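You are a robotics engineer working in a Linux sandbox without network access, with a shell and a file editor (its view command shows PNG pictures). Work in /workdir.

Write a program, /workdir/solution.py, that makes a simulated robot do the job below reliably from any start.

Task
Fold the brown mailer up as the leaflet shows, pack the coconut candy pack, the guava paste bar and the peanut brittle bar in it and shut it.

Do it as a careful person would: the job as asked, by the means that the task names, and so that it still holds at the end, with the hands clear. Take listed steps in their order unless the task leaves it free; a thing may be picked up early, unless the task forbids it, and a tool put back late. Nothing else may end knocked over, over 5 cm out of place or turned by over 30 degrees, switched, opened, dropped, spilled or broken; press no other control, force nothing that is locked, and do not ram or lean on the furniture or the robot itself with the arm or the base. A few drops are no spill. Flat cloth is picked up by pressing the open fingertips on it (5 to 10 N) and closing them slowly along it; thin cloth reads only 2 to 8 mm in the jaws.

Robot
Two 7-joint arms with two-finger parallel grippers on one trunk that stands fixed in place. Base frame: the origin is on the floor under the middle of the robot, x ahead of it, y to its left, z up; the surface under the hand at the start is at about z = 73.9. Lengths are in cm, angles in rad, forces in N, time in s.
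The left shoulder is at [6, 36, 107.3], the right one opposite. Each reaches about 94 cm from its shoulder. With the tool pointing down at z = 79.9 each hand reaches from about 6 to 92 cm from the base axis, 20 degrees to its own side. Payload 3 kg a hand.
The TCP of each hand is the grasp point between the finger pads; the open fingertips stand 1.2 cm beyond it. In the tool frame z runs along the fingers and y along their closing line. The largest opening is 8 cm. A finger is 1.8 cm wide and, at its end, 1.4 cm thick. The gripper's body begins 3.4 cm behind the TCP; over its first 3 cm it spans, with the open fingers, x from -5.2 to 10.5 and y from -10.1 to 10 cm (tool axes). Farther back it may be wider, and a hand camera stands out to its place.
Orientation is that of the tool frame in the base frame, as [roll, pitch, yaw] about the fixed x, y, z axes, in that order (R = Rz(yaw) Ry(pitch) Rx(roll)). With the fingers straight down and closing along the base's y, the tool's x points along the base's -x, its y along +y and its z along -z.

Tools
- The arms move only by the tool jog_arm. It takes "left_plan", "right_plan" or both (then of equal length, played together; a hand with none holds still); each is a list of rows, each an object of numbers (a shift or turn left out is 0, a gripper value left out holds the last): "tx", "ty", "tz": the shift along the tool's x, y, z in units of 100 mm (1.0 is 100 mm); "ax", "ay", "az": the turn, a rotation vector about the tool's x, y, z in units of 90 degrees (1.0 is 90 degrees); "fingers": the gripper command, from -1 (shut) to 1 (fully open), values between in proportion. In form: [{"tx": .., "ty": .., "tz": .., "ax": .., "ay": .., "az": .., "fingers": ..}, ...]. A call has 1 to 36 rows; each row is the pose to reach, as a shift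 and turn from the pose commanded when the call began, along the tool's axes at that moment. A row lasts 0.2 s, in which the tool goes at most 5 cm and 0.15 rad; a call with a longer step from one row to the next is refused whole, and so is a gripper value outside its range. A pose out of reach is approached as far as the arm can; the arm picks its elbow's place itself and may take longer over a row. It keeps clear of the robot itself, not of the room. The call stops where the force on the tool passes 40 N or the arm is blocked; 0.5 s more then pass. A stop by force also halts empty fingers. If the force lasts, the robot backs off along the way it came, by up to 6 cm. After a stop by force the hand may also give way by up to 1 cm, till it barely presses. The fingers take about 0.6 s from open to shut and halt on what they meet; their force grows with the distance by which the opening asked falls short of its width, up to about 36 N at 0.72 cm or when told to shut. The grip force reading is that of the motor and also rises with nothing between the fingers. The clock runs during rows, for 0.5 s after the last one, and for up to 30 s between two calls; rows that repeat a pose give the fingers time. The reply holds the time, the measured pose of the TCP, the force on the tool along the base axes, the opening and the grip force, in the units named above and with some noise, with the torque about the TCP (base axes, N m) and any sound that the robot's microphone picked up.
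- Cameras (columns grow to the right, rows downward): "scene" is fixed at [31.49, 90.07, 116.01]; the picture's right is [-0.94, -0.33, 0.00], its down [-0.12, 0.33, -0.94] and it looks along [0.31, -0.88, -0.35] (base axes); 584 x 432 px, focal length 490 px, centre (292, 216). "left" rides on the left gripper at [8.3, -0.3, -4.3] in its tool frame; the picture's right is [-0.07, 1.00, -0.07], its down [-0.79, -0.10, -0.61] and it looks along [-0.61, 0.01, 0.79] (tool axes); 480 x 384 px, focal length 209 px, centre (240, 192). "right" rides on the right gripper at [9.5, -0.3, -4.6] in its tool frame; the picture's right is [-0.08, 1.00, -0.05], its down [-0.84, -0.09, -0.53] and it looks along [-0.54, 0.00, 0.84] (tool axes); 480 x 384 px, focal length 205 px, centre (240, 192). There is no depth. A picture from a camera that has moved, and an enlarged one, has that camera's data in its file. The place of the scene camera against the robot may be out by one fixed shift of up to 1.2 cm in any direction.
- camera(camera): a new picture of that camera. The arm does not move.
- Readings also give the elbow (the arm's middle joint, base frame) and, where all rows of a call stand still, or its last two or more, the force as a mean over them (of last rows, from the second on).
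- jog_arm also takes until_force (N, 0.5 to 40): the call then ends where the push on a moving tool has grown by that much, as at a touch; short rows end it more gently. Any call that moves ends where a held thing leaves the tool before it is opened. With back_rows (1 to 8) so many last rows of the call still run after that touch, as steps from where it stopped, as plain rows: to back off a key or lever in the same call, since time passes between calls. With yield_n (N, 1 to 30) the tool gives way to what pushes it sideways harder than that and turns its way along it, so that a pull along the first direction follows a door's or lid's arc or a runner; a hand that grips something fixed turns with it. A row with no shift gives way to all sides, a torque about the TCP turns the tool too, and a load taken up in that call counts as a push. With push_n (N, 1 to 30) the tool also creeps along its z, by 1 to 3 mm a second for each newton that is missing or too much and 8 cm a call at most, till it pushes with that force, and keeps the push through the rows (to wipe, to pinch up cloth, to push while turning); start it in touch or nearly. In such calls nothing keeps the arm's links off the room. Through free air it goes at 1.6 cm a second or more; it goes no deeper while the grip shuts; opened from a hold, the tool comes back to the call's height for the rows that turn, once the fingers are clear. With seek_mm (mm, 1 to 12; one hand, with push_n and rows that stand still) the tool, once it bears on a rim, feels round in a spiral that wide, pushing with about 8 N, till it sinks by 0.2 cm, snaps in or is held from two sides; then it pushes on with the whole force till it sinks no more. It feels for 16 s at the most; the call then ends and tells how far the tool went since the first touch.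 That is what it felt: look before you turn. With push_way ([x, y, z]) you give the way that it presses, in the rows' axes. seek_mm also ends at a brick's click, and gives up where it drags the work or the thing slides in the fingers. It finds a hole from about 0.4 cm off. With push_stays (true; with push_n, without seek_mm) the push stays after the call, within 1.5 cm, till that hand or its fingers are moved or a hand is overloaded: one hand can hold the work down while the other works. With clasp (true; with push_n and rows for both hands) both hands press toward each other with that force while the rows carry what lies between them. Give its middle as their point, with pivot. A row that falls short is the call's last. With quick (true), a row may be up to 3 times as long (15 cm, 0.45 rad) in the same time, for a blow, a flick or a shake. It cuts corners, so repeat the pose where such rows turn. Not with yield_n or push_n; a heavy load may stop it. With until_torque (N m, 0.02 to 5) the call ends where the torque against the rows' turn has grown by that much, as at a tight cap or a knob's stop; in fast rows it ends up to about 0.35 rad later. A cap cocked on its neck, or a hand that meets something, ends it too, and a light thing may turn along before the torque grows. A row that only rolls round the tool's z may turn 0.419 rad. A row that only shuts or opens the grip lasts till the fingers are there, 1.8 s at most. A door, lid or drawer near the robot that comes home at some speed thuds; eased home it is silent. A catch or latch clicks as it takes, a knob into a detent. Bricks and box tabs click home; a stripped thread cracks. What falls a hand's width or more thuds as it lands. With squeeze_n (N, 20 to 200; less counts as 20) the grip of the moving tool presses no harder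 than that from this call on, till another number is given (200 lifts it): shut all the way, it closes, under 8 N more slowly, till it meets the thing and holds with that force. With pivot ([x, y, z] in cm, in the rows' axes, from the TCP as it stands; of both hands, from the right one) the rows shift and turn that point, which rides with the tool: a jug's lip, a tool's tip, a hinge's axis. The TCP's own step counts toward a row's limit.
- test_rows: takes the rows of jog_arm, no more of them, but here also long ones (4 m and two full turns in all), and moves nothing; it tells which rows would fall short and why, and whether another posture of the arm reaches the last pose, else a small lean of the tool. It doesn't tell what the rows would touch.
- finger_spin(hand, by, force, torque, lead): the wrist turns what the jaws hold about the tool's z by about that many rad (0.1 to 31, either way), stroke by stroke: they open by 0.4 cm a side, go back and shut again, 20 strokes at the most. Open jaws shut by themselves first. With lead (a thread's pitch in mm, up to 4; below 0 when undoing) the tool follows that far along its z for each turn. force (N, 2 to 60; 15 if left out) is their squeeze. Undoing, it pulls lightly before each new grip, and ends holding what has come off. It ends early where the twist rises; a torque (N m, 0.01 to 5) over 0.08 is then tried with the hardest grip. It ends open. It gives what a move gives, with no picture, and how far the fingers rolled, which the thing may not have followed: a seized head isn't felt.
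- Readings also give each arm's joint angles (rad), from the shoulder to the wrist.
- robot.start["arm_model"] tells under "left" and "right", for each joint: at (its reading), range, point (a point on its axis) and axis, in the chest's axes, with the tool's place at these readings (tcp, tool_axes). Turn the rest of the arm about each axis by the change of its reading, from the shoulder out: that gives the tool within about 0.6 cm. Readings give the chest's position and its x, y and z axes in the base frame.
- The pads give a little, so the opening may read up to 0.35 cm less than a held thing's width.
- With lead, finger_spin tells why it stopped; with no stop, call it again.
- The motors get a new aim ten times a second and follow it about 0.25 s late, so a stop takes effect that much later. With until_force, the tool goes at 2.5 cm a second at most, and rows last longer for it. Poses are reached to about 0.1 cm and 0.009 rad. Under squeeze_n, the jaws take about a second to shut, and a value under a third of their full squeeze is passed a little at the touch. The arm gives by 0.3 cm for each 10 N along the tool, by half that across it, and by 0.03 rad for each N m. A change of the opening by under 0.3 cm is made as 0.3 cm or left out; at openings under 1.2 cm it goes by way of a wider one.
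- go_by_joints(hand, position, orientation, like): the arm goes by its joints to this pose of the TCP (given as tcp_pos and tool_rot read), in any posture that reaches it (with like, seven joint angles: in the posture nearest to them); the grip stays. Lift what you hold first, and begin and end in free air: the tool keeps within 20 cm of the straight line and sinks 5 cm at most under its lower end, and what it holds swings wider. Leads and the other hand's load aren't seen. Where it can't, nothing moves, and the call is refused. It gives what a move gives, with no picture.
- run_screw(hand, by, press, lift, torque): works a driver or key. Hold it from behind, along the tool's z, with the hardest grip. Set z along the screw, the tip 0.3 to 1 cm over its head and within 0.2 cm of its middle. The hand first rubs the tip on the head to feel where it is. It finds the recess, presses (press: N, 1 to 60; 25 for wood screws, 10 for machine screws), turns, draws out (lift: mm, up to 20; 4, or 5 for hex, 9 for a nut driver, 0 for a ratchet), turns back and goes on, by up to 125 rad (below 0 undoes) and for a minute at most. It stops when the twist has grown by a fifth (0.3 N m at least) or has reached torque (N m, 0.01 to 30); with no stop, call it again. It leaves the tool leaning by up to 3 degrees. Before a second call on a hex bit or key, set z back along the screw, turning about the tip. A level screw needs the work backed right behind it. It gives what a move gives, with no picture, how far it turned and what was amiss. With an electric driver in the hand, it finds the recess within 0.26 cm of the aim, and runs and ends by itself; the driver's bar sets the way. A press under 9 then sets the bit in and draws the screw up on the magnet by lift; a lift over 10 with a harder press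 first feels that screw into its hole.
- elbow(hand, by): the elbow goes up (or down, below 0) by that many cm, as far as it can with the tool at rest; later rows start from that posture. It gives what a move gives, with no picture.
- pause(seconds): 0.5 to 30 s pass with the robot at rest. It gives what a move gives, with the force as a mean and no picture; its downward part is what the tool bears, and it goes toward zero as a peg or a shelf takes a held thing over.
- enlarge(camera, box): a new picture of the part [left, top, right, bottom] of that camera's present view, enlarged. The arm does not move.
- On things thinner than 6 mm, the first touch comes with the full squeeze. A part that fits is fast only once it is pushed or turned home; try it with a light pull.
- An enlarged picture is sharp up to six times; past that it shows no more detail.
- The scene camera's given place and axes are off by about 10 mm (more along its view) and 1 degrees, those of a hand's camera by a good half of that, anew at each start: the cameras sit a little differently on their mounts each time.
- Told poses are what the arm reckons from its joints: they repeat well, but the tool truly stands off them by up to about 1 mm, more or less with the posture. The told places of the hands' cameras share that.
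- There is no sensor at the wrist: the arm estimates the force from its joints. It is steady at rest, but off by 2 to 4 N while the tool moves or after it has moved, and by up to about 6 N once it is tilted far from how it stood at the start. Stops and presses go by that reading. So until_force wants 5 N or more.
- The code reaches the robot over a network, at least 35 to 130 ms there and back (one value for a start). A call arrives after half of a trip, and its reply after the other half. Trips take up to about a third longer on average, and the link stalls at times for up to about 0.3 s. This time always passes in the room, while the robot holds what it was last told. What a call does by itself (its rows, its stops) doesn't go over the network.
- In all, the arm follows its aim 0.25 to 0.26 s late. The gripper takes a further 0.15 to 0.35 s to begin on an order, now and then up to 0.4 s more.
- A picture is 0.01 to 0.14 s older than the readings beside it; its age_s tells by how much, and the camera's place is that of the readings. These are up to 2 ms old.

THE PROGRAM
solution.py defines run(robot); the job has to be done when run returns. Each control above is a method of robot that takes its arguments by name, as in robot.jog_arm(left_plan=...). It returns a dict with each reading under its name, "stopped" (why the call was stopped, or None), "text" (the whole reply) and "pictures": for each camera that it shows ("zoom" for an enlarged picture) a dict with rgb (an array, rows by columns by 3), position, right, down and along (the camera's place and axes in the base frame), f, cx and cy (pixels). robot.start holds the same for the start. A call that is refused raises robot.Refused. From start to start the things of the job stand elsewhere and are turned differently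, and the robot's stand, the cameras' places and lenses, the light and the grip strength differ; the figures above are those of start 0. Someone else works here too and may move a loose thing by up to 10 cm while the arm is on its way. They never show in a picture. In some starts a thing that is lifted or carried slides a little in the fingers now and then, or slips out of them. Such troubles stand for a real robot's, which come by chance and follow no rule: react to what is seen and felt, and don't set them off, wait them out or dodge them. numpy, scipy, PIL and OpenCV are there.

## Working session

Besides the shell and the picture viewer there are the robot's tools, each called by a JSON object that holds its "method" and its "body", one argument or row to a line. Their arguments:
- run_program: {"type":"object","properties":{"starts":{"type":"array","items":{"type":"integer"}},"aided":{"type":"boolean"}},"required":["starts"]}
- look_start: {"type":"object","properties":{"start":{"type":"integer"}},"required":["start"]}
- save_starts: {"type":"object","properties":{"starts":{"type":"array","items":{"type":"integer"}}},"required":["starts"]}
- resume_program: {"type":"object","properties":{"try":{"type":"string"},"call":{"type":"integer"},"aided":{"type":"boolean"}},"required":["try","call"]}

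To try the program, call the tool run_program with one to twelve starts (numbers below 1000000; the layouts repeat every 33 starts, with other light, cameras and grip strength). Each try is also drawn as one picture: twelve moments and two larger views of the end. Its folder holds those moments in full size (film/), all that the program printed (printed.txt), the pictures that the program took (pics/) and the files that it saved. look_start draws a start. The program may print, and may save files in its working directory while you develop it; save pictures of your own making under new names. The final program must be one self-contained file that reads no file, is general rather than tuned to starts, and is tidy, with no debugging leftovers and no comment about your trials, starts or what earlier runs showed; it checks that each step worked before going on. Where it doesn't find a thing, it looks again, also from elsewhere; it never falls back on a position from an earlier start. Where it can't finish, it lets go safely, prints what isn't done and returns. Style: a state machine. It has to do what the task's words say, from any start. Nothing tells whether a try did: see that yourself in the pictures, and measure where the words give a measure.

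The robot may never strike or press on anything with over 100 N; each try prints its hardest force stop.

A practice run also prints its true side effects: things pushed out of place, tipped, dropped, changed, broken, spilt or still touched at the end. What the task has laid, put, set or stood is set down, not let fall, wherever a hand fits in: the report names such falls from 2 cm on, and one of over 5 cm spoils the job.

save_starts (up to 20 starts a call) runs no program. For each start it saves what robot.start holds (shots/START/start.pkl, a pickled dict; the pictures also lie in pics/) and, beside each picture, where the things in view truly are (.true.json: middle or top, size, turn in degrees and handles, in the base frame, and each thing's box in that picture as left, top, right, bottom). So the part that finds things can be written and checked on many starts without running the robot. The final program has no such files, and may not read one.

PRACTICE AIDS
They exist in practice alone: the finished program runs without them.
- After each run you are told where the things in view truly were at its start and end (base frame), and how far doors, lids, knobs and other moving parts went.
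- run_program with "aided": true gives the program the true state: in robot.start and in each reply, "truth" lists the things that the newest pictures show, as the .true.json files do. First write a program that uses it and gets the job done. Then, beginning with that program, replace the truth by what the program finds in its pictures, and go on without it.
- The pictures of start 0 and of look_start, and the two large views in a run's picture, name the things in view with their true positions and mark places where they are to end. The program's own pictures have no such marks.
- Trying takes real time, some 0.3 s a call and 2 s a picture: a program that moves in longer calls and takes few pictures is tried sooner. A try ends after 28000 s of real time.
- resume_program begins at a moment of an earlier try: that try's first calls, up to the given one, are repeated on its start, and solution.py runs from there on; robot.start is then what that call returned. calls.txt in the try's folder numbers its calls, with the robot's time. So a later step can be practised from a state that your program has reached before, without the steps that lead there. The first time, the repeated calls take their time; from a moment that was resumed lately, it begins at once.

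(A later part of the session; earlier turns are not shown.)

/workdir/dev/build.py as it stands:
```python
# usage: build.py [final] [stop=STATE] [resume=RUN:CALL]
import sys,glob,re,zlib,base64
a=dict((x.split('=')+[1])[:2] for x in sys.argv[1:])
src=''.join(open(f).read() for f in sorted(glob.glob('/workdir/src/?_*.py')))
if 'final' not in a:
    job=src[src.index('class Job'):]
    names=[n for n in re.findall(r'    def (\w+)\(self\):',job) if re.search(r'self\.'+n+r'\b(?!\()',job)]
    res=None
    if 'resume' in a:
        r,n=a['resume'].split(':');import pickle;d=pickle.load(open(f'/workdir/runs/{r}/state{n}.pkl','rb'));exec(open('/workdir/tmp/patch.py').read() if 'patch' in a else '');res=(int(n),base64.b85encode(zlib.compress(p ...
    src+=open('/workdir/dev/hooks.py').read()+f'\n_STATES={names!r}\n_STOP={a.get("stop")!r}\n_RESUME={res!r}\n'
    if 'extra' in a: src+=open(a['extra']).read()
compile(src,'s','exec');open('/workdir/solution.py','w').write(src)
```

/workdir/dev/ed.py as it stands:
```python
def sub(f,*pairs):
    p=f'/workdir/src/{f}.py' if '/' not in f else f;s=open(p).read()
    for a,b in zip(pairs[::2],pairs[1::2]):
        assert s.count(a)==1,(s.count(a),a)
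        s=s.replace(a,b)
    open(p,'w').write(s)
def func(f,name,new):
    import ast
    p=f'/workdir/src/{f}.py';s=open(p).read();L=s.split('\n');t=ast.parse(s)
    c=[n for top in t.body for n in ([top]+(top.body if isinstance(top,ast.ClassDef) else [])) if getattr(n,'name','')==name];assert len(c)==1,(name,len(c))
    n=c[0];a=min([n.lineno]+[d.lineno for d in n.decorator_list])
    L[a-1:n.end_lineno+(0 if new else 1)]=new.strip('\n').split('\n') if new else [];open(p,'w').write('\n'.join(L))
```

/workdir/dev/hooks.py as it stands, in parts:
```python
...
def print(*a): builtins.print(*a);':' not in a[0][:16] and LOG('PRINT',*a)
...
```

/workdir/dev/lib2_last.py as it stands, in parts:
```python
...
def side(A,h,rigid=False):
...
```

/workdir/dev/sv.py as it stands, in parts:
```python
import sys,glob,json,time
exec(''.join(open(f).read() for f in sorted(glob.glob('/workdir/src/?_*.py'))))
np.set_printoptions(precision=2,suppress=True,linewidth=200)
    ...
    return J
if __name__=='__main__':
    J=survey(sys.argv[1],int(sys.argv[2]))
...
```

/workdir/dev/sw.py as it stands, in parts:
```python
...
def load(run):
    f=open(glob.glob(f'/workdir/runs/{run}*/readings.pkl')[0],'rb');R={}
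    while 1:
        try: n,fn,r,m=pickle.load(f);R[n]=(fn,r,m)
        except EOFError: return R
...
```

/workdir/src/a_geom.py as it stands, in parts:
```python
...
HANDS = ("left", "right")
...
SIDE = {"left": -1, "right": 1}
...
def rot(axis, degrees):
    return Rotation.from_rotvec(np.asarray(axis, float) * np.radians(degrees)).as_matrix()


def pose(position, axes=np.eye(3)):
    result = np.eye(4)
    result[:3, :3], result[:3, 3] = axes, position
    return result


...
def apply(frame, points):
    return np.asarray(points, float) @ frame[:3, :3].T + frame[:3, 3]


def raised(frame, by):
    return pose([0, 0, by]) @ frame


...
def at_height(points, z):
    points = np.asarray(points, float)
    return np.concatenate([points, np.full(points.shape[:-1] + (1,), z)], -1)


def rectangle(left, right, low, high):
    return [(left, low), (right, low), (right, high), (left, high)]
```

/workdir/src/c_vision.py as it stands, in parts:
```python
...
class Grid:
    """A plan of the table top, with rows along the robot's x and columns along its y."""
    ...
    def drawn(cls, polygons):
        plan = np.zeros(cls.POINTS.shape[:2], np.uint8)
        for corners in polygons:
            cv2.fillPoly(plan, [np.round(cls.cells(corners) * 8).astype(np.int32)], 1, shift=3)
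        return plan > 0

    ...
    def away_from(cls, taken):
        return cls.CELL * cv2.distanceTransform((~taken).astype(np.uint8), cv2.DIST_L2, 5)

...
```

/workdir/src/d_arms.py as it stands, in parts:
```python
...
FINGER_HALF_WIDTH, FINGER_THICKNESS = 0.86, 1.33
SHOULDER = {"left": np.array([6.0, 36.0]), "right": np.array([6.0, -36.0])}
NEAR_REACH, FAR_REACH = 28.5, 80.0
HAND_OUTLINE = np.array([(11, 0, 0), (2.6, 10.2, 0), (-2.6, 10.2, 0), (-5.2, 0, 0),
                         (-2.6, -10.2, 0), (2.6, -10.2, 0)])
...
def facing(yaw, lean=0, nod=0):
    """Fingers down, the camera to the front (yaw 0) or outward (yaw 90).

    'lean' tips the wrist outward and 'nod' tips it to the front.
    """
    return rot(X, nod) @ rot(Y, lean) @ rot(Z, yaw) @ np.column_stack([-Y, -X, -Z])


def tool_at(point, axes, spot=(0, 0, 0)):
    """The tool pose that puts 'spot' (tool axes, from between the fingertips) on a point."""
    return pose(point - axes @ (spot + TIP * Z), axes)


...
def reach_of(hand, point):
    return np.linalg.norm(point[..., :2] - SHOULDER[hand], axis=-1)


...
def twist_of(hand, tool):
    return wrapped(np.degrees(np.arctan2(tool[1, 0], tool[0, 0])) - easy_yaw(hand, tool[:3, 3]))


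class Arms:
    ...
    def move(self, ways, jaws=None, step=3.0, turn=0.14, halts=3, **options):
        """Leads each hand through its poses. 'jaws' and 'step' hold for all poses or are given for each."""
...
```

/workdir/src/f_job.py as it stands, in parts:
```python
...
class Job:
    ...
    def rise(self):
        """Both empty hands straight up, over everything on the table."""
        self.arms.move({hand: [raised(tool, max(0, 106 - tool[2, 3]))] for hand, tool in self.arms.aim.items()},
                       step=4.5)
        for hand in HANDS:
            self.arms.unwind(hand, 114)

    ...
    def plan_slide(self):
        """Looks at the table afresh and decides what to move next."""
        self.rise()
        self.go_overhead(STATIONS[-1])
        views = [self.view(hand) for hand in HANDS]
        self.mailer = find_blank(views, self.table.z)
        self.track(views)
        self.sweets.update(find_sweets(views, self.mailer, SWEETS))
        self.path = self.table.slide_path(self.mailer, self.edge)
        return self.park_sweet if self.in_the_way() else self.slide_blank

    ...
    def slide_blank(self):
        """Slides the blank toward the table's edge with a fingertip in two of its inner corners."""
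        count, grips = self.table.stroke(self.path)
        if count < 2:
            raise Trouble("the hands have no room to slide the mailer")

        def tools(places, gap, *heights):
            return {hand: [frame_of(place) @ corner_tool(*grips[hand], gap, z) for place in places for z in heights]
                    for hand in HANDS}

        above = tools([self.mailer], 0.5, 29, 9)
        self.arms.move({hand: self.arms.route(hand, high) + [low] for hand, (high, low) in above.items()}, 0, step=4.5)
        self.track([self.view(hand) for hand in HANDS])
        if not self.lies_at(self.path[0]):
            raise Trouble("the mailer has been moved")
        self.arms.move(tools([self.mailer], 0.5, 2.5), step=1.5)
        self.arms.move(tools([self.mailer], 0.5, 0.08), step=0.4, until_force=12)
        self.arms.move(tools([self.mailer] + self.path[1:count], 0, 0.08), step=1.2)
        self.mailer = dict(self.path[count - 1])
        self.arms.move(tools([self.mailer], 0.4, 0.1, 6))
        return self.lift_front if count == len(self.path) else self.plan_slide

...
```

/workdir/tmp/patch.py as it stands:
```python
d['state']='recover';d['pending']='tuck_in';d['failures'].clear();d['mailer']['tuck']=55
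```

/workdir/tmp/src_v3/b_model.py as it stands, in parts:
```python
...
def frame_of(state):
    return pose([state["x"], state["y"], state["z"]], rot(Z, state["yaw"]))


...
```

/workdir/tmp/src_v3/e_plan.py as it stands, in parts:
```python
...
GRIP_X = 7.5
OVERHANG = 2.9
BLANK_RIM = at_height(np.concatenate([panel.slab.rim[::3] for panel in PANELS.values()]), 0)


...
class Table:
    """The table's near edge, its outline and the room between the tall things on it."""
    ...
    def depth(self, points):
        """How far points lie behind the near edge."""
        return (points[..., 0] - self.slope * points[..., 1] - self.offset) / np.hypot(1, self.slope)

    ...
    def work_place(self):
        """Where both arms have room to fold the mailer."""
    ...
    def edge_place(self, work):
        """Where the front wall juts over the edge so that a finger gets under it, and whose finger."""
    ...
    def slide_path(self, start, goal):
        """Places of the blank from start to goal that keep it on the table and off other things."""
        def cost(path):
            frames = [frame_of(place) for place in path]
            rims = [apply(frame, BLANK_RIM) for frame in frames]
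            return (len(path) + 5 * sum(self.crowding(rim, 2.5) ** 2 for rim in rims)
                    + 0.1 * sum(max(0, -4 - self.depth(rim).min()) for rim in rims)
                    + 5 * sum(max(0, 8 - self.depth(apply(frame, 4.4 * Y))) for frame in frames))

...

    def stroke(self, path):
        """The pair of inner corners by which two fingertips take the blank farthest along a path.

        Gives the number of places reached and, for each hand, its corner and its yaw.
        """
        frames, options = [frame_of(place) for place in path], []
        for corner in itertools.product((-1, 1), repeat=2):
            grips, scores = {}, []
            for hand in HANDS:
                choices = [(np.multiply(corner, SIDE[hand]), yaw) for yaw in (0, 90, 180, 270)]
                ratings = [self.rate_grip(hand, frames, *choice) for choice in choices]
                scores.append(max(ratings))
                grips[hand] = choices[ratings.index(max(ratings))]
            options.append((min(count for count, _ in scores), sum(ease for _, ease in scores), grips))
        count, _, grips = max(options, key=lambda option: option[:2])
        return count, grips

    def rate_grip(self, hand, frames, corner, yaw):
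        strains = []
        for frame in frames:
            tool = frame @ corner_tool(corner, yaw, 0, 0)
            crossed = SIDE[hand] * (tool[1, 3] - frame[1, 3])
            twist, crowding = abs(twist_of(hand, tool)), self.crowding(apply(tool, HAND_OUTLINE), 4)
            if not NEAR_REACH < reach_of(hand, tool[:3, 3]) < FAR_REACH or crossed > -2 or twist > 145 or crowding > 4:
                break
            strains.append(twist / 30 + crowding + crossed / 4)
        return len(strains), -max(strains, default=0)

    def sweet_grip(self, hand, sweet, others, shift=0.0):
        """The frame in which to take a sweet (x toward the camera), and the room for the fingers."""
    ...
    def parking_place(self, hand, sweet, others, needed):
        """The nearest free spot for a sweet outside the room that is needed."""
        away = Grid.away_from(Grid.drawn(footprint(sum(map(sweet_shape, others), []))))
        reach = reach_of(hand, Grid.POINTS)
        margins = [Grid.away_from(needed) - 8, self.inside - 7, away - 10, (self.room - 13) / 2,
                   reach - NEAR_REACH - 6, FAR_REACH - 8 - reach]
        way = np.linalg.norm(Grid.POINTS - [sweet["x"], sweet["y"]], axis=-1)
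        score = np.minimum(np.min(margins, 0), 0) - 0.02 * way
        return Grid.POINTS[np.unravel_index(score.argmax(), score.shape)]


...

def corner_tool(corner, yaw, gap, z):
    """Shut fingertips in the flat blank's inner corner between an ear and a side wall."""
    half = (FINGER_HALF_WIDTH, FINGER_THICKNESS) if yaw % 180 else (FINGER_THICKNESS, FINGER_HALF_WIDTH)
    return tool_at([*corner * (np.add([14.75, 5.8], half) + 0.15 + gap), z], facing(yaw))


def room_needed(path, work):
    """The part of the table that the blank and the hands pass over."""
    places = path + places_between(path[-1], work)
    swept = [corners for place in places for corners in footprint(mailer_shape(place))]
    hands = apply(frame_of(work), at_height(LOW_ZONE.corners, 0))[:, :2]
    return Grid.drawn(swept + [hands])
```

```bash
cd /workdir && python3 -c "
import pickle
L=pickle.load(open('dev/layouts.pkl','rb'));print(type(L),len(L));k=list(L)[0] if isinstance(L,dict) else 0;print(k,str(L[k])[:1500])
"; ls shots | tr '\n' ' '; ls shots/19 shots/19/pics; python3 -c "
import json,glob
for f in glob.glob('/workdir/shots/19/pics/*scene*.true.json'):
    for t in json.load(open(f)):
        if 'mailer ' not in t['name']: print(t)
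" | cut -c1-260
```

```text
<class 'dict'> 33
0 {'m': {'x': np.float64(54.88065387901751), 'y': np.float64(-8.85748407931464), 'z': 73.9, 'yaw': np.float64(-125.72205941045311)}, 'S': {'coconut candy pack': {'x': 55.5, 'y': -48.6, 'z': 73.9, 'yaw': np.float64(61.80502093753782), 'length': np.float64(11.005907504608603), 'width': np.float64(5.458937625582467)}, 'guava paste bar': {'x': 36.4, 'y': -34.7, 'z': 73.9, 'yaw': 133.0, 'length': 9.7, 'width': 4.6}, 'peanut brittle bar': {'x': 47.3, 'y': 25.6, 'z': 73.9, 'yaw': -139.0, 'length': 9.9, 'width': 4.5}}, 'e': array([ 0.1219035 , 32.13172556]), 'leaf': None}
0 1 10 11 12 13 14 15 16 17 18 19 2 20 21 22 23 24 25 26 27 28 29 3 30 31 32 4 5 6 7 8 9 shots/19:
pics
start.pkl

shots/19/pics:
000_left.json
000_left.png
000_left.true.json
000_right.json
000_right.png
000_right.true.json
000_scene.json
000_scene.png
000_scene.true.jsonTraceback (most recent call last):
  File "<string>", line 5, in <module>
    if 'mailer ' not in t['name']: print(t)
                        ~^^^^^^^^
TypeError: string indices must be integers, not 'str'
```

```bash
cd /workdir && cp -r src tmp/src_v4 && cat > tmp/e.py <<'EOF'
import sys;sys.path.insert(0,'dev')
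from ed import *
sub('d_arms','NEAR_REACH, FAR_REACH = 28.5, 80.0','NEAR_REACH, FAR_REACH = 28.5, 78.0')
sub('e_plan','''            return (len(path) + 5 * sum(self.crowding(rim, 2.5) ** 2 for rim in rims)
''','''            strains = [min(max(overreach(hand, frame, corner * SIDE[hand]) for hand in HANDS) for corner in CORNERS)
                       for frame in frames]
            return (len(path) + 5 * sum(self.crowding(rim, 2.5) ** 2 for rim in rims)
                    + sum(max(0, strain + 3) ** 2 for strain in strains)
''','''        for corner in itertools.product((-1, 1), repeat=2):
            grips''','''        for corner in CORNERS:
            grips''','np.multiply(corner, SIDE[hand]), yaw','corner * SIDE[hand], yaw',
'FAR_REACH - 8 - reach','FAR_REACH - 6 - reach',
'''OVERHANG = 2.9
''','''OVERHANG = 2.9
CORNERS = np.array(rectangle(-1, 1, -1, 1))
''',
'''def room_needed(''','''def overreach(hand, frame, corner):
    """By how much an inner corner of the blank is too near, too far or on the other hand's side."""
    point = apply(frame, [*corner * [16, 7.2], 0])
    reach = reach_of(hand, point)
    return max(NEAR_REACH - reach, reach - FAR_REACH, 2 + SIDE[hand] * (point[1] - frame[1, 3]))


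def room_needed(''')
func('e_plan','rate_grip','''
    def rate_grip(self, hand, frames, corner, yaw):
        """For how many places a fingertip can stay in its corner, and how easily."""
        strains, grip = [], corner_tool(corner, yaw, 0, 0)
        for frame in frames:
            tool = frame @ grip
            twist, crowding = abs(twist_of(hand, tool)), self.crowding(apply(tool, HAND_OUTLINE), 4)
            if overreach(hand, frame, corner) > 0 or twist > 145 or crowding > 4:
                break
            strains.append(twist / 30 + crowding + SIDE[hand] * (tool[1, 3] - frame[1, 3]) / 4)
        return len(strains), -max(strains, default=0)
''')
EOF
python3 tmp/e.py && cat > dev/pl.py <<'EOF'
import sys,glob,pickle,time
exec(''.join(open(f).read() for f in sorted(glob.glob('/workdir/src/?_*.py'))))
np.set_printoptions(precision=0,suppress=True,linewidth=200)
L=pickle.load(open('/workdir/dev/layouts.pkl','rb'));P3=lambda p:np.array([p[k] for k in('x','y','yaw')]).round().astype(int)
def table(l):
    T=Table.__new__(Table);T.z=73.9;T.slope,T.offset=l['e'];tall=T.depth(Grid.POINTS)>200
    if l['leaf'] is not None: tall=Grid.away_from(Grid.drawn([np.array(l['leaf'])[:,:2]]))<1.5
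    tall|=T.depth(Grid.POINTS)>75
    T.room=Grid.away_from(tall)-Grid.away_from(~tall);T.inside=Grid.away_from(tall|(T.depth(Grid.POINTS)<0));return T
if __name__=='__main__':
  rng=np.random.default_rng(int(sys.argv[1]));sh=float(sys.argv[2])
  for s,l in L.items():
    if len(sys.argv)>3 and str(s) not in sys.argv[3:]: continue
    T=table(l);w=T.work_place();h,e=T.edge_place(w);m=dict(l['m']);a=rng.uniform(0,6.3);m['x']+=sh*np.cos(a);m['y']+=sh*np.sin(a);o=[P3(m)];t0=time.time();over=0
    for i in range(8):
        p=T.slide_path(m,e);c,g=T.stroke(p)
        if c<2:o.append('STUCK');break
        over=min(over,min(T.depth(apply(frame_of(q),BLANK_RIM)).min() for q in p[:c]))
        m=dict(p[c-1]);o.append(P3(m))
        if c==len(p):break
        for k,d in(('x',.4),('y',.4),('yaw',1.5)):m[k]+=rng.normal()*d
    print(s,*o,'over %.0f'%over,'%.1fs'%(time.time()-t0))
EOF
python3 -c "
import pickle
L=pickle.load(open('dev/layouts.pkl','rb'));print([(k,v['leaf']) for k,v in L.items() if v['leaf'] is not None][:2], sum(v['leaf'] is not None for v in L.values()))"
```

```text
[(5, {'name': 'leaflet', 'centre': [80.1, 20.0, 88.2], 'size': [42.0, 19.3, 26.5], 'yaw': -118.0, 'tilt': 0, 'foot_top_z': [74.9, 101.4], 'box': [225, 90, 480, 378]}), (11, {'name': 'leaflet', 'centre': [73.6, 40.0, 87.3], 'size': [42.0, 19.3, 26.5], 'yaw': -95.0, 'tilt': 0, 'foot_top_z': [74.1, 100.6], 'box': [237, 188, 480, 384]})] 7
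```

```bash
cd /workdir && python3 - <<'EOF'
import sys;sys.path.insert(0,'dev')
from ed import *
sub('dev/pl.py',"Grid.drawn([np.array(l['leaf'])[:,:2]])","Grid.drawn([apply(pose([*l['leaf']['centre'][:2],0],rot(Z,l['leaf']['yaw'])),at_height(rectangle(-21,21,-9.7,9.7),0))[:,:2]])")
EOF
(python3 dev/pl.py 0 0 > tmp/o1.txt & python3 dev/pl.py 1 10 > tmp/o2.txt; wait); sed 's/\[ */[/g; s/  */ /g' tmp/o1.txt; grep -c . tmp/o2.txt; grep STUCK tmp/o2.txt
```

```text
0 [55 -9 -126] [43 -1 -90] over -3 0.2s
1 [60 -8 5] [44 -1 -90] over -4 0.2s
2 [54 6 -59] [43 0 -90] over -3 0.2s
3 [47 -10 -113] [49 -1 -90] over -4 0.1s
4 [61 -1 -52] [38 -1 -90] over -3 0.2s
5 [41 -11 -113] [38 -19 -78] over -4 0.2s
6 [41 -3 -110] [34 -5 -90] over -3 0.1s
7 [47 8 -120] [47 0 -90] over -7 0.1s
8 [48 -11 -99] [40 -1 -90] over -3 0.1s
9 [47 15 -77] [50 -2 -82] over -4 0.1s
10 [54 16 -104] [38 -1 -90] over -3 0.2s
11 [43 3 -116] [38 -9 -86] over -4 0.2s
12 [54 -11 -11] [45 -1 -90] over -6 0.2s
13 [44 -32 -80] [45 -1 -90] over -3 0.2s
14 [57 -21 -26] [41 -3 -86] over -4 0.2s
15 [56 -8 -47] [42 -3 -86] over -4 0.2s
16 [40 -1 -60] [34 -5 -86] over -4 0.1s
17 [49 5 -120] [49 -1 -90] over -6 0.1s
18 [52 -16 5] [35 -7 -73] [31 -5 -90] over -3 0.4s
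19 [67 7 120] [59 -6 198] [53 3 258] over -6 0.5s
20 [35 -21 -123] STUCK over 0 0.2s
21 [57 12 -74] [47 -1 -78] over -4 0.1s
22 [57 -8 -126] [42 -1 -90] over -3 0.2s
23 [36 -13 -91] [37 -3 -90] over -4 0.1s
24 [41 -7 -121] [40 -1 -90] over -3 0.2s
25 [56 1 -118] [39 -1 -90] over -4 0.2s
26 [54 -11 126] [48 -6 193] [40 -1 270] over -5 0.5s
27 [54 8 -94] [51 0 -90] over -3 0.1s
28 [53 5 -100] [41 -3 -86] over -3 0.1s
29 [54 -4 22] [48 -4 -14] [36 -5 -81] [34 -5 -90] over -4 0.6s
30 [44 3 -113] [40 -5 -86] over -5 0.1s
31 [57 -10 -53] [46 -1 -90] over -4 0.2s
32 [46 12 -113] [39 -1 -90] over -3 0.2s
33
1 [ 69 -11   5] STUCK over 0 0.3s
20 [  25  -24 -123] STUCK over 0 0.2s
24 [  31   -9 -121] STUCK over 0 0.2s
```

```bash
cd /workdir && cat > tmp/e.py <<'EOF'
import sys;sys.path.insert(0,'dev')
from ed import *
sub('e_plan','''            strains = [min(max(overreach(hand, frame, corner * SIDE[hand]) for hand in HANDS) for corner in CORNERS)
                       for frame in frames]
''','''            strains = [min(overreach(frame, pair) for pair in CORNER_PAIRS) for frame in frames]
''','''CORNERS = np.array(rectangle(-1, 1, -1, 1))
''','''CORNER_PAIRS = [dict(zip(hands, np.multiply([(-14.75, -5.8), opposite], [sign, 1])))
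                for opposite in ((14.75, 5.8), (8.6, 23.4)) for sign in (-1, 1) for hands in (HANDS, HANDS[::-1])]
''')
func('e_plan','stroke','''
    def stroke(self, path):
        """The pair of inner corners by which two fingertips take the blank farthest along a path.

        Gives the number of places reached and, for each hand, its corner and its yaw.
        """
        options = []
        for pair in CORNER_PAIRS:
            frames = list(itertools.takewhile(lambda frame: overreach(frame, pair) < 0, map(frame_of, path)))
            counts, eases, yaws = zip(*(max((*self.rate_grip(hand, frames, corner, yaw), yaw) for yaw in (0, 90, 180, 270))
                                        for hand, corner in pair.items()))
            lopsided = np.linalg.norm(sum(pair.values()))
            options.append((min(counts), sum(eases) - lopsided, dict(zip(pair, zip(pair.values(), yaws)))))
        count, _, grips = max(options, key=lambda option: option[:2])
        return count, grips
''')
func('e_plan','rate_grip','''
    def rate_grip(self, hand, frames, corner, yaw):
        """For how many places a fingertip can stay in its corner, and how easily."""
        strains, grip = [], corner_tool(corner, yaw, 0, 0)
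        for frame in frames:
            tool = frame @ grip
            twist, crowding = abs(twist_of(hand, tool)), self.crowding(apply(tool, HAND_OUTLINE), 4)
            if twist > 145 or crowding > 4:
                break
            strains.append(twist / 30 + crowding + SIDE[hand] * (tool[1, 3] - frame[1, 3]) / 4)
        return len(strains), -max(strains, default=0)
''')
func('e_plan','overreach','''
def overreach(frame, pair):
    """By how much fingertips in these corners are too near, too far or across each other."""
    tips = {hand: apply(frame, [*corner + 1.3 * np.sign(corner), 0]) for hand, corner in pair.items()}
    reaches = [reach_of(hand, tip) for hand, tip in tips.items()]
    return max(NEAR_REACH - min(reaches), max(reaches) - FAR_REACH, 3 + (tips["right"][1] - tips["left"][1]) / 2)
''')
func('e_plan','corner_tool','''
def corner_tool(corner, yaw, gap, z):
    """Shut fingertips in an inner corner of the flat blank."""
    half = (FINGER_HALF_WIDTH, FINGER_THICKNESS) if yaw % 180 else (FINGER_THICKNESS, FINGER_HALF_WIDTH)
    return tool_at([*corner + np.sign(corner) * np.add(half, 0.15 + gap), z], facing(yaw))
''')
sub('f_job','''        self.arms.move(tools([self.mailer], 0.5, 0.08), step=0.4, until_force=12)
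        self.arms.move(tools([self.mailer] + self.path[1:count], 0, 0.08), step=1.2)
        self.mailer = dict(self.path[count - 1])
        self.arms.move(tools([self.mailer], 0.4, 0.1, 6))
''','''        try:
            self.arms.move(tools([self.mailer], 0.5, 0.1), step=0.4, until_force=12)
            self.arms.move(tools([self.mailer] + self.path[1:count], 0, 0.1), step=1.2)
            self.mailer = dict(self.path[count - 1])
            self.arms.move(tools([self.mailer], 0.4, 0.1))
        finally:
            self.arms.move({hand: [raised(tool, 6)] for hand, tool in self.arms.aim.items()}, step=2)
''','''        self.path = self.table.slide_path(self.mailer, self.edge)
''','''        before, self.path = self.path, self.table.slide_path(self.mailer, self.edge)
        if before and len(self.path) < len(before) - 3:
            del self.failures["slide_blank"]
''','''        """Both empty hands straight up, over everything on the table."""
        self.arms.move({hand: [raised(tool, max(0, 106 - tool[2, 3]))] for hand, tool in self.arms.aim.items()},
                       step=4.5)
''','''        """Both empty hands straight up, over everything on the table or as far as they reach."""
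        with contextlib.suppress(Trouble):
            self.arms.move({hand: [raised(tool, max(0, 106 - tool[2, 3]))] for hand, tool in self.arms.aim.items()},
                           step=4.5)
''')
sub('dev/pl.py',"o.append(P3(m))","o+=['W' if max(abs(c[1]) for c,_ in g.values())>10 else 'e',P3(m)]")
EOF
python3 tmp/e.py; (python3 dev/pl.py 0 0 > tmp/o1.txt & python3 dev/pl.py 1 10 > tmp/o2.txt; wait;python3 dev/pl.py 2 10 > tmp/o3.txt & python3 dev/pl.py 3 10 > tmp/o4.txt; wait); sed 's/\[ */[/g; s/  */ /g' tmp/o1.txt | grep -E "W|e.* e|STUCK"; grep -c . tmp/o2.txt; grep STUCK tmp/o[234].txt
```

```text
18 [52 -16 5] e [35 -7 -73] e [31 -5 -90] over -3 0.6s
19 [67 7 120] W [64 5 198] e [53 3 258] over -3 0.8s
20 [35 -21 -123] W [39 -1 -90] over -5 0.3s
26 [54 -11 126] W [45 -5 222] e [40 -1 270] over -5 0.8s
29 [54 -4 22] W [36 -5 -81] e [34 -5 -90] over -4 0.6s
33
tmp/o4.txt:21 [ 60  22 -74] STUCK over 0 0.2s
```

```bash
cd /workdir && python3 dev/build.py stop=fold_back
```

```text
(no output)
```

{"method": "run_program", "body": {
  "starts": [85,86,95],
  "aided": true
}}

```text
start 85: the program ran to its end; ended at 219 s after 118 calls; force stops 0; side effects: sweets box front is still touched; picture: runs/108_start85/film.png
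truly, at the start (base frame, cm): brown mailer middle [67.3, 6.6, 74.6], turned 120.0 degrees; coconut candy pack middle [81.1, -29.5, 75.3]; brown mailer inside top [66.9, 6.4, 74.8], turned 120.0 degrees; guava paste bar middle [55.6, -38.1, 75.4], turned 84.0 degrees; peanut brittle bar middle [55.6, 33.8, 75.2], turned -132.0 degrees; brown mailer right inner wall middle [56.4, 25.4, 74.6], turned to 0.0 degrees (shut 90.0, open 0.0); brown mailer right wall top middle [58.4, 21.9, 74.6], turned to 0.0 degrees (shut 90.0, open 0.0); brown mailer right back ear middle [53.2, 12.4, 74.6], turned to 0.0 degrees (shut 90.0, open 0.0); brown mailer right outer wall middle [60.4, 18.4, 74.6], turned to -0.0 degrees (shut 90.0, open 0.0); brown mailer right lid wing middle [45.4, 7.2, 74.6], turned to 0.0 degrees (shut 90.0, open 0.0); brown mailer left lid wing middle [57.0, -12.6, 74.6], turned to 0.0 degrees (shut 90.0, open 0.0); brown mailer right front ear middle [69.2, 21.7, 74.6], turned to -0.0 degrees (shut 90.0, open 0.0); brown mailer tuck flap middle [43.5, -7.2, 74.6], turned to -0.0 degrees (shut 90.0, open 0.0); brown mailer back wall middle [59.1, 1.9, 74.6], turned to -0.0 degrees (shut 90.0, open 0.0); brown mailer lid middle [51.1, -2.7, 74.6], turned to -0.0 degrees (shut 90.0, open 0.0); brown mailer left back ear middle [65.3, -8.4, 74.6], turned to 0.0 degrees (shut 90.0, open 0.0)
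truly, at the end (base frame, cm): brown mailer middle [50.4, 1.4, 74.8], turned -98.0 degrees; coconut candy pack middle [77.1, -45.4, 75.3]; brown mailer inside top [50.8, 1.3, 74.9], turned -98.0 degrees; peanut brittle bar middle [55.5, 38.5, 75.2], turned -126.0 degrees; brown mailer right front ear middle [43.1, -9.8, 78.2], turned to 0.0 degrees (shut 90.0, open 0.0); brown mailer front wall middle [44.7, 2.1, 78.5], turned to 88.1 degrees (shut 90.0, open 0.0); brown mailer right outer wall middle [48.6, -12.1, 74.6], turned to 0.8 degrees (shut 90.0, open 0.0); brown mailer right wall top middle [48.0, -16.1, 74.6], turned to 0.0 degrees (shut 90.0, open 0.0); brown mailer right back ear middle [58.0, -11.8, 74.6], turned to 1.4 degrees (shut 90.0, open 0.0); brown mailer right inner wall middle [47.5, -20.1, 74.6], turned to -0.0 degrees (shut 90.0, open 0.0); brown mailer back wall middle [59.8, 0.1, 74.8], turned to -0.0 degrees (shut 90.0, open 0.0); brown mailer left front ear middle [46.4, 14.0, 78.5], turned to 0.1 degrees (shut 90.0, open 0.0); brown mailer left wall top middle [52.9, 18.9, 75.0], turned to 0.0 degrees (shut 90.0, open 0.0); brown mailer left inner wall middle [53.4, 22.9, 75.1], turned to 0.0 degrees (shut 90.0, open 0.0); brown mailer left outer wall middle [52.3, 14.9, 75.0], turned to 0.1 degrees (shut 90.0, open 0.0); brown mailer left back ear middle [61.3, 12.0, 75.0], turned to 0.5 degrees (shut 90.0, open 0.0)
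truly, parts that move: brown mailer right inner wall turns from 90 (shut) to 0 (open) degrees: 0 at the start, 0 to 0 on the way, -0 at the end; brown mailer right wall top turns from 90 (shut) to 0 (open) degrees: 0 at the start, 0 to 0 on the way, 0 at the end; brown mailer right back ear turns from 90 (shut) to 0 (open) degrees: 0 at the start, 0 to 1.4 on the way, 1.4 at the end; brown mailer right outer wall turns from 90 (shut) to 0 (open) degrees: -0 at the start, -0 to 1.3 on the way, 0.8 at the end; brown mailer right lid wing turns from 90 (shut) to 0 (open) degrees: 0 at the start, 0 to 0 on the way, 0 at the end; brown mailer left lid wing turns from 90 (shut) to 0 (open) degrees: 0 at the start, 0 to 0.5 on the way, 0.5 at the end; brown mailer right front ear turns from 90 (shut) to 0 (open) degrees: -0 at the start, -0 to -0 on the way, 0 at the end; brown mailer tuck flap turns from 90 (shut) to 0 (open) degrees: -0 at the start, -0 to -0 on the way, 0 at the end
Not done: back wall, left ears, right ears, left wall, right wall, coconut candy pack, guava paste bar, peanut brittle bar, left wing, right wing, lid.

start 86: the program ran to its end; ended at 303 s after 167 calls; force stops 0; side effects: none; picture: runs/108_start86/film.png
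truly, at the start (base frame, cm): brown mailer middle [35.0, -21.0, 73.3], turned -123.0 degrees; coconut candy pack middle [49.5, 17.2, 73.9]; brown mailer inside top [35.3, -21.2, 73.4], turned -123.0 degrees; guava paste bar middle [23.7, -63.7, 74.0], turned -35.0 degrees; peanut brittle bar middle [49.5, -49.2, 73.9], turned 168.0 degrees; brown mailer left inner wall middle [46.9, -2.9, 73.3], turned to 0.0 degrees (shut 90.0, open 0.0); brown mailer left wall top middle [44.7, -6.2, 73.3], turned to 0.0 degrees (shut 90.0, open 0.0); brown mailer left outer wall middle [42.5, -9.7, 73.3], turned to -0.0 degrees (shut 90.0, open 0.0); brown mailer left back ear middle [49.3, -16.1, 73.3], turned to 0.0 degrees (shut 90.0, open 0.0); brown mailer left front ear middle [33.9, -5.9, 73.3], turned to -0.0 degrees (shut 90.0, open 0.0); brown mailer left lid wing middle [56.8, -21.6, 73.3], turned to 0.0 degrees (shut 90.0, open 0.0); brown mailer right lid wing middle [44.2, -40.8, 73.3], turned to 0.0 degrees (shut 90.0, open 0.0); brown mailer back wall middle [42.9, -26.2, 73.3], turned to -0.0 degrees (shut 90.0, open 0.0); brown mailer right back ear middle [36.1, -36.2, 73.3], turned to 0.0 degrees (shut 90.0, open 0.0); brown mailer front wall middle [27.2, -15.9, 73.3], turned to -0.0 degrees (shut 90.0, open 0.0); brown mailer right inner wall middle [23.1, -39.2, 73.3], turned to 0.0 degrees (shut 90.0, open 0.0)
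truly, at the end (base frame, cm): brown mailer middle [36.3, -18.1, 73.3], turned -83.0 degrees; coconut candy pack middle [49.4, 20.5, 74.0]; brown mailer inside top [36.7, -18.0, 73.4], turned -83.0 degrees; guava paste bar middle [23.7, -63.7, 74.0], turned -35.0 degrees; peanut brittle bar middle [57.9, -53.9, 73.9], turned 171.0 degrees; brown mailer left front ear middle [25.6, -7.3, 73.3], turned to 0.0 degrees (shut 90.0, open 0.0); brown mailer right back ear middle [46.9, -28.9, 73.3], turned to 0.0 degrees (shut 90.0, open 0.0); brown mailer right outer wall middle [37.9, -31.6, 73.3], turned to 0.0 degrees (shut 90.0, open 0.0); brown mailer front wall middle [27.0, -19.2, 73.3], turned to 0.0 degrees (shut 90.0, open 0.0); brown mailer back wall middle [45.6, -16.9, 73.3], turned to -0.0 degrees (shut 90.0, open 0.0); brown mailer right wall top middle [38.4, -35.6, 73.3], turned to 0.0 degrees (shut 90.0, open 0.0); brown mailer right front ear middle [28.5, -31.1, 73.3], turned to 0.0 degrees (shut 90.0, open 0.0); brown mailer left outer wall middle [34.6, -4.6, 73.3], turned to 0.0 degrees (shut 90.0, open 0.0); brown mailer right inner wall middle [38.9, -39.6, 73.3], turned to -0.0 degrees (shut 90.0, open 0.0); brown mailer right lid wing middle [56.1, -27.2, 73.3], turned to 0.0 degrees (shut 90.0, open 0.0); brown mailer left wall top middle [34.1, -0.5, 73.3], turned to 0.0 degrees (shut 90.0, open 0.0)
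truly, parts that move: brown mailer left inner wall turns from 90 (shut) to 0 (open) degrees: 0 at the start, 0 to 0 on the way, -0 at the end; brown mailer left wall top turns from 90 (shut) to 0 (open) degrees: 0 at the start, 0 to 0 on the way, 0 at the end; brown mailer left outer wall turns from 90 (shut) to 0 (open) degrees: -0 at the start, -0 to -0 on the way, 0 at the end; brown mailer left back ear turns from 90 (shut) to 0 (open) degrees: 0 at the start, 0 to 0 on the way, 0 at the end; brown mailer left front ear turns from 90 (shut) to 0 (open) degrees: -0 at the start, -0 to -0 on the way, 0 at the end; brown mailer left lid wing turns from 90 (shut) to 0 (open) degrees: 0 at the start, 0 to 0 on the way, 0 at the end; brown mailer right lid wing turns from 90 (shut) to 0 (open) degrees: 0 at the start, 0 to 0 on the way, 0 at the end; brown mailer back wall turns from 90 (shut) to 0 (open) degrees: -0 at the start, -0 to -0 on the way, -0 at the end
park_sweet: the peanut brittle bar is not between the fingers
lift_front: left hand out of reach, approached as far as the arm can: row 1 (row 1: the arm would meet the robot's body; short by 0.4 cm and 0.0 rad)
lift_front: left hand out of reach, approached as far as the arm can: row 1 (row 1: the arm would meet the robot's body; short by 0.6 cm and 0.0 rad)
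lift_front: left hand out of reach, approached as far as the arm can: row 1 (row 1: the arm would meet the robot's body; short by 0.5 cm and 0.0 rad)
lift_front: left hand out of reach, approached as far as the arm can: row 1 (row 1: the arm would meet the robot's body; short by 0.5 cm and 0.0 rad)
Not done: back wall, left ears, right ears, left wall, right wall, coconut candy pack, guava paste bar, peanut brittle bar, left wing, right wing, lid.

start 95: the program ran to its end; ended at 228 s after 126 calls; force stops 2, the hardest at 45 N; side effects: sweets box front is still touched; picture: runs/108_start95/film.png
truly, at the start (base frame, cm): brown mailer middle [54.1, -3.7, 75.0], turned 22.0 degrees; coconut candy pack middle [51.2, -33.4, 75.7]; brown mailer inside top [54.0, -3.4, 75.1], turned 22.0 degrees; guava paste bar middle [50.8, -43.3, 75.7], turned 84.0 degrees; peanut brittle bar middle [39.0, 43.9, 75.6], turned 153.0 degrees; brown mailer right back ear middle [61.7, 9.4, 75.0], turned to 0.0 degrees (shut 90.0, open 0.0); brown mailer right lid wing middle [57.7, 17.8, 75.0], turned to 0.0 degrees (shut 90.0, open 0.0); brown mailer back wall middle [50.5, 5.0, 75.0], turned to -0.0 degrees (shut 90.0, open 0.0); brown mailer lid middle [47.0, 13.5, 75.0], turned to -0.0 degrees (shut 90.0, open 0.0); brown mailer right outer wall middle [66.7, 1.5, 75.0], turned to -0.0 degrees (shut 90.0, open 0.0); brown mailer right wall top middle [70.5, 3.0, 75.0], turned to 0.0 degrees (shut 90.0, open 0.0); brown mailer right inner wall middle [74.2, 4.6, 75.0], turned to 0.0 degrees (shut 90.0, open 0.0); brown mailer tuck flap middle [43.6, 21.7, 75.0], turned to -0.0 degrees (shut 90.0, open 0.0); brown mailer left back ear middle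 [39.5, 0.2, 75.0], turned to 0.0 degrees (shut 90.0, open 0.0); brown mailer right front ear middle [68.8, -7.7, 75.0], turned to -0.0 degrees (shut 90.0, open 0.0); brown mailer left lid wing middle [36.4, 9.1, 75.0], turned to 0.0 degrees (shut 90.0, open 0.0)
truly, at the end (base frame, cm): brown mailer middle [44.0, -1.6, 75.0], turned -90.0 degrees; coconut candy pack middle [64.0, -36.6, 75.7]; brown mailer inside top [44.4, -1.6, 75.1], turned -90.0 degrees; guava paste bar middle [51.0, -46.1, 75.7], turned 81.0 degrees; peanut brittle bar middle [39.0, 43.9, 75.6], turned 153.0 degrees; brown mailer left front ear middle [38.3, 10.5, 78.6], turned to 0.1 degrees (shut 90.0, open 0.0); brown mailer front wall middle [38.3, -1.6, 78.7], turned to 89.6 degrees (shut 90.0, open 0.0); brown mailer left outer wall middle [44.0, 12.0, 75.0], turned to 0.1 degrees (shut 90.0, open 0.0); brown mailer left wall top middle [44.0, 16.1, 75.0], turned to -0.0 degrees (shut 90.0, open 0.0); brown mailer left back ear middle [53.2, 10.4, 75.0], turned to 0.8 degrees (shut 90.0, open 0.0); brown mailer left inner wall middle [44.0, 20.1, 75.0], turned to 0.0 degrees (shut 90.0, open 0.0); brown mailer back wall middle [53.4, -1.6, 75.0], turned to -0.0 degrees (shut 90.0, open 0.0); brown mailer right front ear middle [38.3, -13.6, 78.6], turned to 0.0 degrees (shut 90.0, open 0.0); brown mailer right wall top middle [43.9, -19.2, 75.0], turned to 0.0 degrees (shut 90.0, open 0.0); brown mailer right inner wall middle [43.9, -23.3, 75.0], turned to 0.0 degrees (shut 90.0, open 0.0); brown mailer right outer wall middle [43.9, -15.2, 75.0], turned to 0.0 degrees (shut 90.0, open 0.0)
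truly, parts that move: brown mailer right back ear turns from 90 (shut) to 0 (open) degrees: 0 at the start, 0 to 1.1 on the way, 1.1 at the end; brown mailer right lid wing turns from 90 (shut) to 0 (open) degrees: 0 at the start, 0 to 1.1 on the way, 1.1 at the end; brown mailer back wall turns from 90 (shut) to 0 (open) degrees: -0 at the start, -0 to 0.6 on the way, -0 at the end; brown mailer lid turns from 90 (shut) to 0 (open) degrees: -0 at the start, -0 to -0 on the way, 0 at the end; brown mailer right outer wall turns from 90 (shut) to 0 (open) degrees: -0 at the start, -0 to 1 on the way, 0 at the end; brown mailer right wall top turns from 90 (shut) to 0 (open) degrees: 0 at the start, 0 to 0 on the way, 0 at the end; brown mailer right inner wall turns from 90 (shut) to 0 (open) degrees: 0 at the start, 0 to 0 on the way, 0 at the end; brown mailer tuck flap turns from 90 (shut) to 0 (open) degrees: -0 at the start, -0 to -0 on the way, 0 at the end
lift_front: stopped in row 11 (left hand): the force on the tool passed its limit at 41 N (the readings are from after the stop); the commanded pose is now the measured one
Not done: back wall, left ears, right ears, left wall, right wall, coconut candy pack, guava paste bar, peanut brittle bar, left wing, right wing, lid.
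```

```bash
cd /workdir && bash dev/brief.sh 3
```

```text
== /workdir/runs/108_start85/
survey#0 feel_table#10 plan_slide#25 park_sweet#29 plan_slide#41 park_sweet#45 plan_slide#57 park_sweet#61 plan_slide#73 slide_blank#77 plan_slide#86 slide_blank#90 lift_front#98 draw_to_work#113 fold_back#118 
work [ 50   2 -98] [ 51.88   2.01 -98.  ] right
 END#118 t219 real254
== /workdir/runs/108_start86/
survey#0 feel_table#10 plan_slide#26 park_sweet#30 plan_slide#42 park_sweet#46 
   TROUBLE 53 park_sweet>pick the peanut brittle bar is not between the fingers
 recover#53 plan_slide#56 slide_blank#60 lift_front#68 
   ! 75 lift_front {'left hand out of reach, approached as far as the arm can': "row 8 (row 8: the arm would meet the robot's body; short by 0.5 cm and 0.0 rad)"}
   ! 76 lift_front {'left hand out of reach, approached as far as the arm can': "row 1 (row 1: the arm would meet the robot's body; short by 0.4 cm and 0.0 rad)"}
   ! 77 lift_front {'left hand out of reach, approached as far as the arm can': "row 1 (row 1: the arm would meet the robot's body; short by 0.4 cm and 0.0 rad)"}
   ! 78 lift_front {'left hand out of reach, approached as far as the arm can': "row 1 (row 1: the arm would meet the robot's body; short by 0.4 cm and 0.0 rad)"}
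   TROUBLE 78 lift_front>go>move>move left hand out of reach, approached as far as the arm can: row 1 (row 1: the arm would meet the robot's body; short by 0.4 cm and 0.0 rad)
 recover#78 plan_slide#82 slide_blank#86 lift_front#94 
   ! 101 lift_front {'left hand out of reach, approached as far as the arm can': "row 8 (row 8: the arm would meet the robot's body; short by 0.5 cm and 0.0 rad)"}
   ! 102 lift_front {'left hand out of reach, approached as far as the arm can': "row 2 (row 2: the arm would meet the robot's body; short by 0.7 cm and 0.0 rad)"}
   ! 103 lift_front {'left hand out of reach, approached as far as the arm can': "row 1 (row 1: the arm would meet the robot's body; short by 0.6 cm and 0.0 rad)"}
   ! 104 lift_front {'left hand out of reach, approached as far as the arm can': "row 1 (row 1: the arm would meet the robot's body; short by 0.6 cm and 0.0 rad)"}
   TROUBLE 104 lift_front>go>move>move left hand out of reach, approached as far as the arm can: row 1 (row 1: the arm would meet the robot's body; short by 0.6 cm and 0.0 rad)
 recover#104 plan_slide#108 slide_blank#112 
   fit#115l 65 0.48 [0.00 0.02 -0.0 0.0] -> [-0.06 0.27 -0.0 -0.5] |
 lift_front#120 
   ! 129 lift_front {'left hand out of reach, approached as far as the arm can': "row 9 (row 9: the arm would meet the robot's body; short by 0.5 cm and 0.0 rad)"}
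   ! 130 lift_front {'left hand out of reach, approached as far as the arm can': "row 1 (row 1: the arm would meet the robot's body; short by 0.5 cm and 0.0 rad)"}
   ! 131 lift_front {'left hand out of reach, approached as far as the arm can': "row 1 (row 1: the arm would meet the robot's body; short by 0.5 cm and 0.0 rad)"}
   ! 132 lift_front {'left hand out of reach, approached as far as the arm can': "row 1 (row 1: the arm would meet the robot's body; short by 0.5 cm and 0.0 rad)"}
   TROUBLE 132 lift_front>go>move>move left hand out of reach, approached as far as the arm can: row 1 (row 1: the arm would meet the robot's body; short by 0.5 cm and 0.0 rad)
 recover#132 
   ! 135 recover {'left hand out of reach, approached as far as the arm can': 'row 3 (row 3: the arm would meet the other arm; short by 3.8 cm and 0.0 rad)'}
   ! 136 recover {'left hand out of reach, approached as far as the arm can': 'row 1 (row 1: the arm would meet the other arm; short by 3.7 cm and 0.0 rad)'}
   ! 137 recover {'left hand out of reach, approached as far as the arm can': 'row 1 (row 1: the arm would meet the other arm; short by 3.7 cm and 0.0 rad)'}
   ! 138 recover {'left hand out of reach, approached as far as the arm can': 'row 1 (row 1: the arm would meet the other arm; short by 3.7 cm and 0.0 rad)'}
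 plan_slide#141 slide_blank#145 
   fit#148l 62 0.45 [-0.05 0.03 -0.0 0.1] -> [-0.07 0.27 -0.0 -0.4] |
 lift_front#153 
   ! 160 lift_front {'left hand out of reach, approached as far as the arm can': "row 8 (row 8: the arm would meet the robot's body; short by 0.4 cm and 0.0 rad)"}
   ! 161 lift_front {'left hand out of reach, approached as far as the arm can': "row 1 (row 1: the arm would meet the robot's body; short by 0.5 cm and 0.0 rad)"}
   ! 162 lift_front {'left hand out of reach, approached as far as the arm can': "row 1 (row 1: the arm would meet the robot's body; short by 0.5 cm and 0.0 rad)"}
   ! 163 lift_front {'left hand out of reach, approached as far as the arm can': "row 1 (row 1: the arm would meet the robot's body; short by 0.5 cm and 0.0 rad)"}
   TROUBLE 163 lift_front>go>move>move left hand out of reach, approached as far as the arm can: row 1 (row 1: the arm would meet the robot's body; short by 0.5 cm and 0.0 rad)
 give_up#163 
work [ 40 -18 -82] [ 36.67 -18.01 -82.  ] left
 END#167 t303 real359
== /workdir/runs/108_start95/
survey#0 feel_table#10 plan_slide#24 park_sweet#28 plan_slide#40 park_sweet#44 plan_slide#56 slide_blank#60 plan_slide#69 slide_blank#77 lift_front#85 
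   ! 92 lift_front {'stopped': 'stopped in row 11 (left hand): the force on the tool passed its limit at 41 N (the readings are from after the stop); the commanded pose is now the measured one'}
   TROUBLE 92 lift_front>go>move stopped in row 11 (left hand): the force on the tool passed its limit at 41 N (the readings are from after the stop); the commanded pose is now the measured one
 recover#92 plan_slide#96 slide_blank#100 lift_front#108 
   ! 115 lift_front {'stopped': 'stopped in row 17 (right hand): the force on the tool passed its limit at 45 N (the readings are from after the stop); the commanded pose is now the measured one'}
 draw_to_work#121 fold_back#126 
work [ 44  -2 -90] [ 34.88  -3.5  -90.  ] left
 END#126 t228 real276
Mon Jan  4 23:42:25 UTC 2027
```

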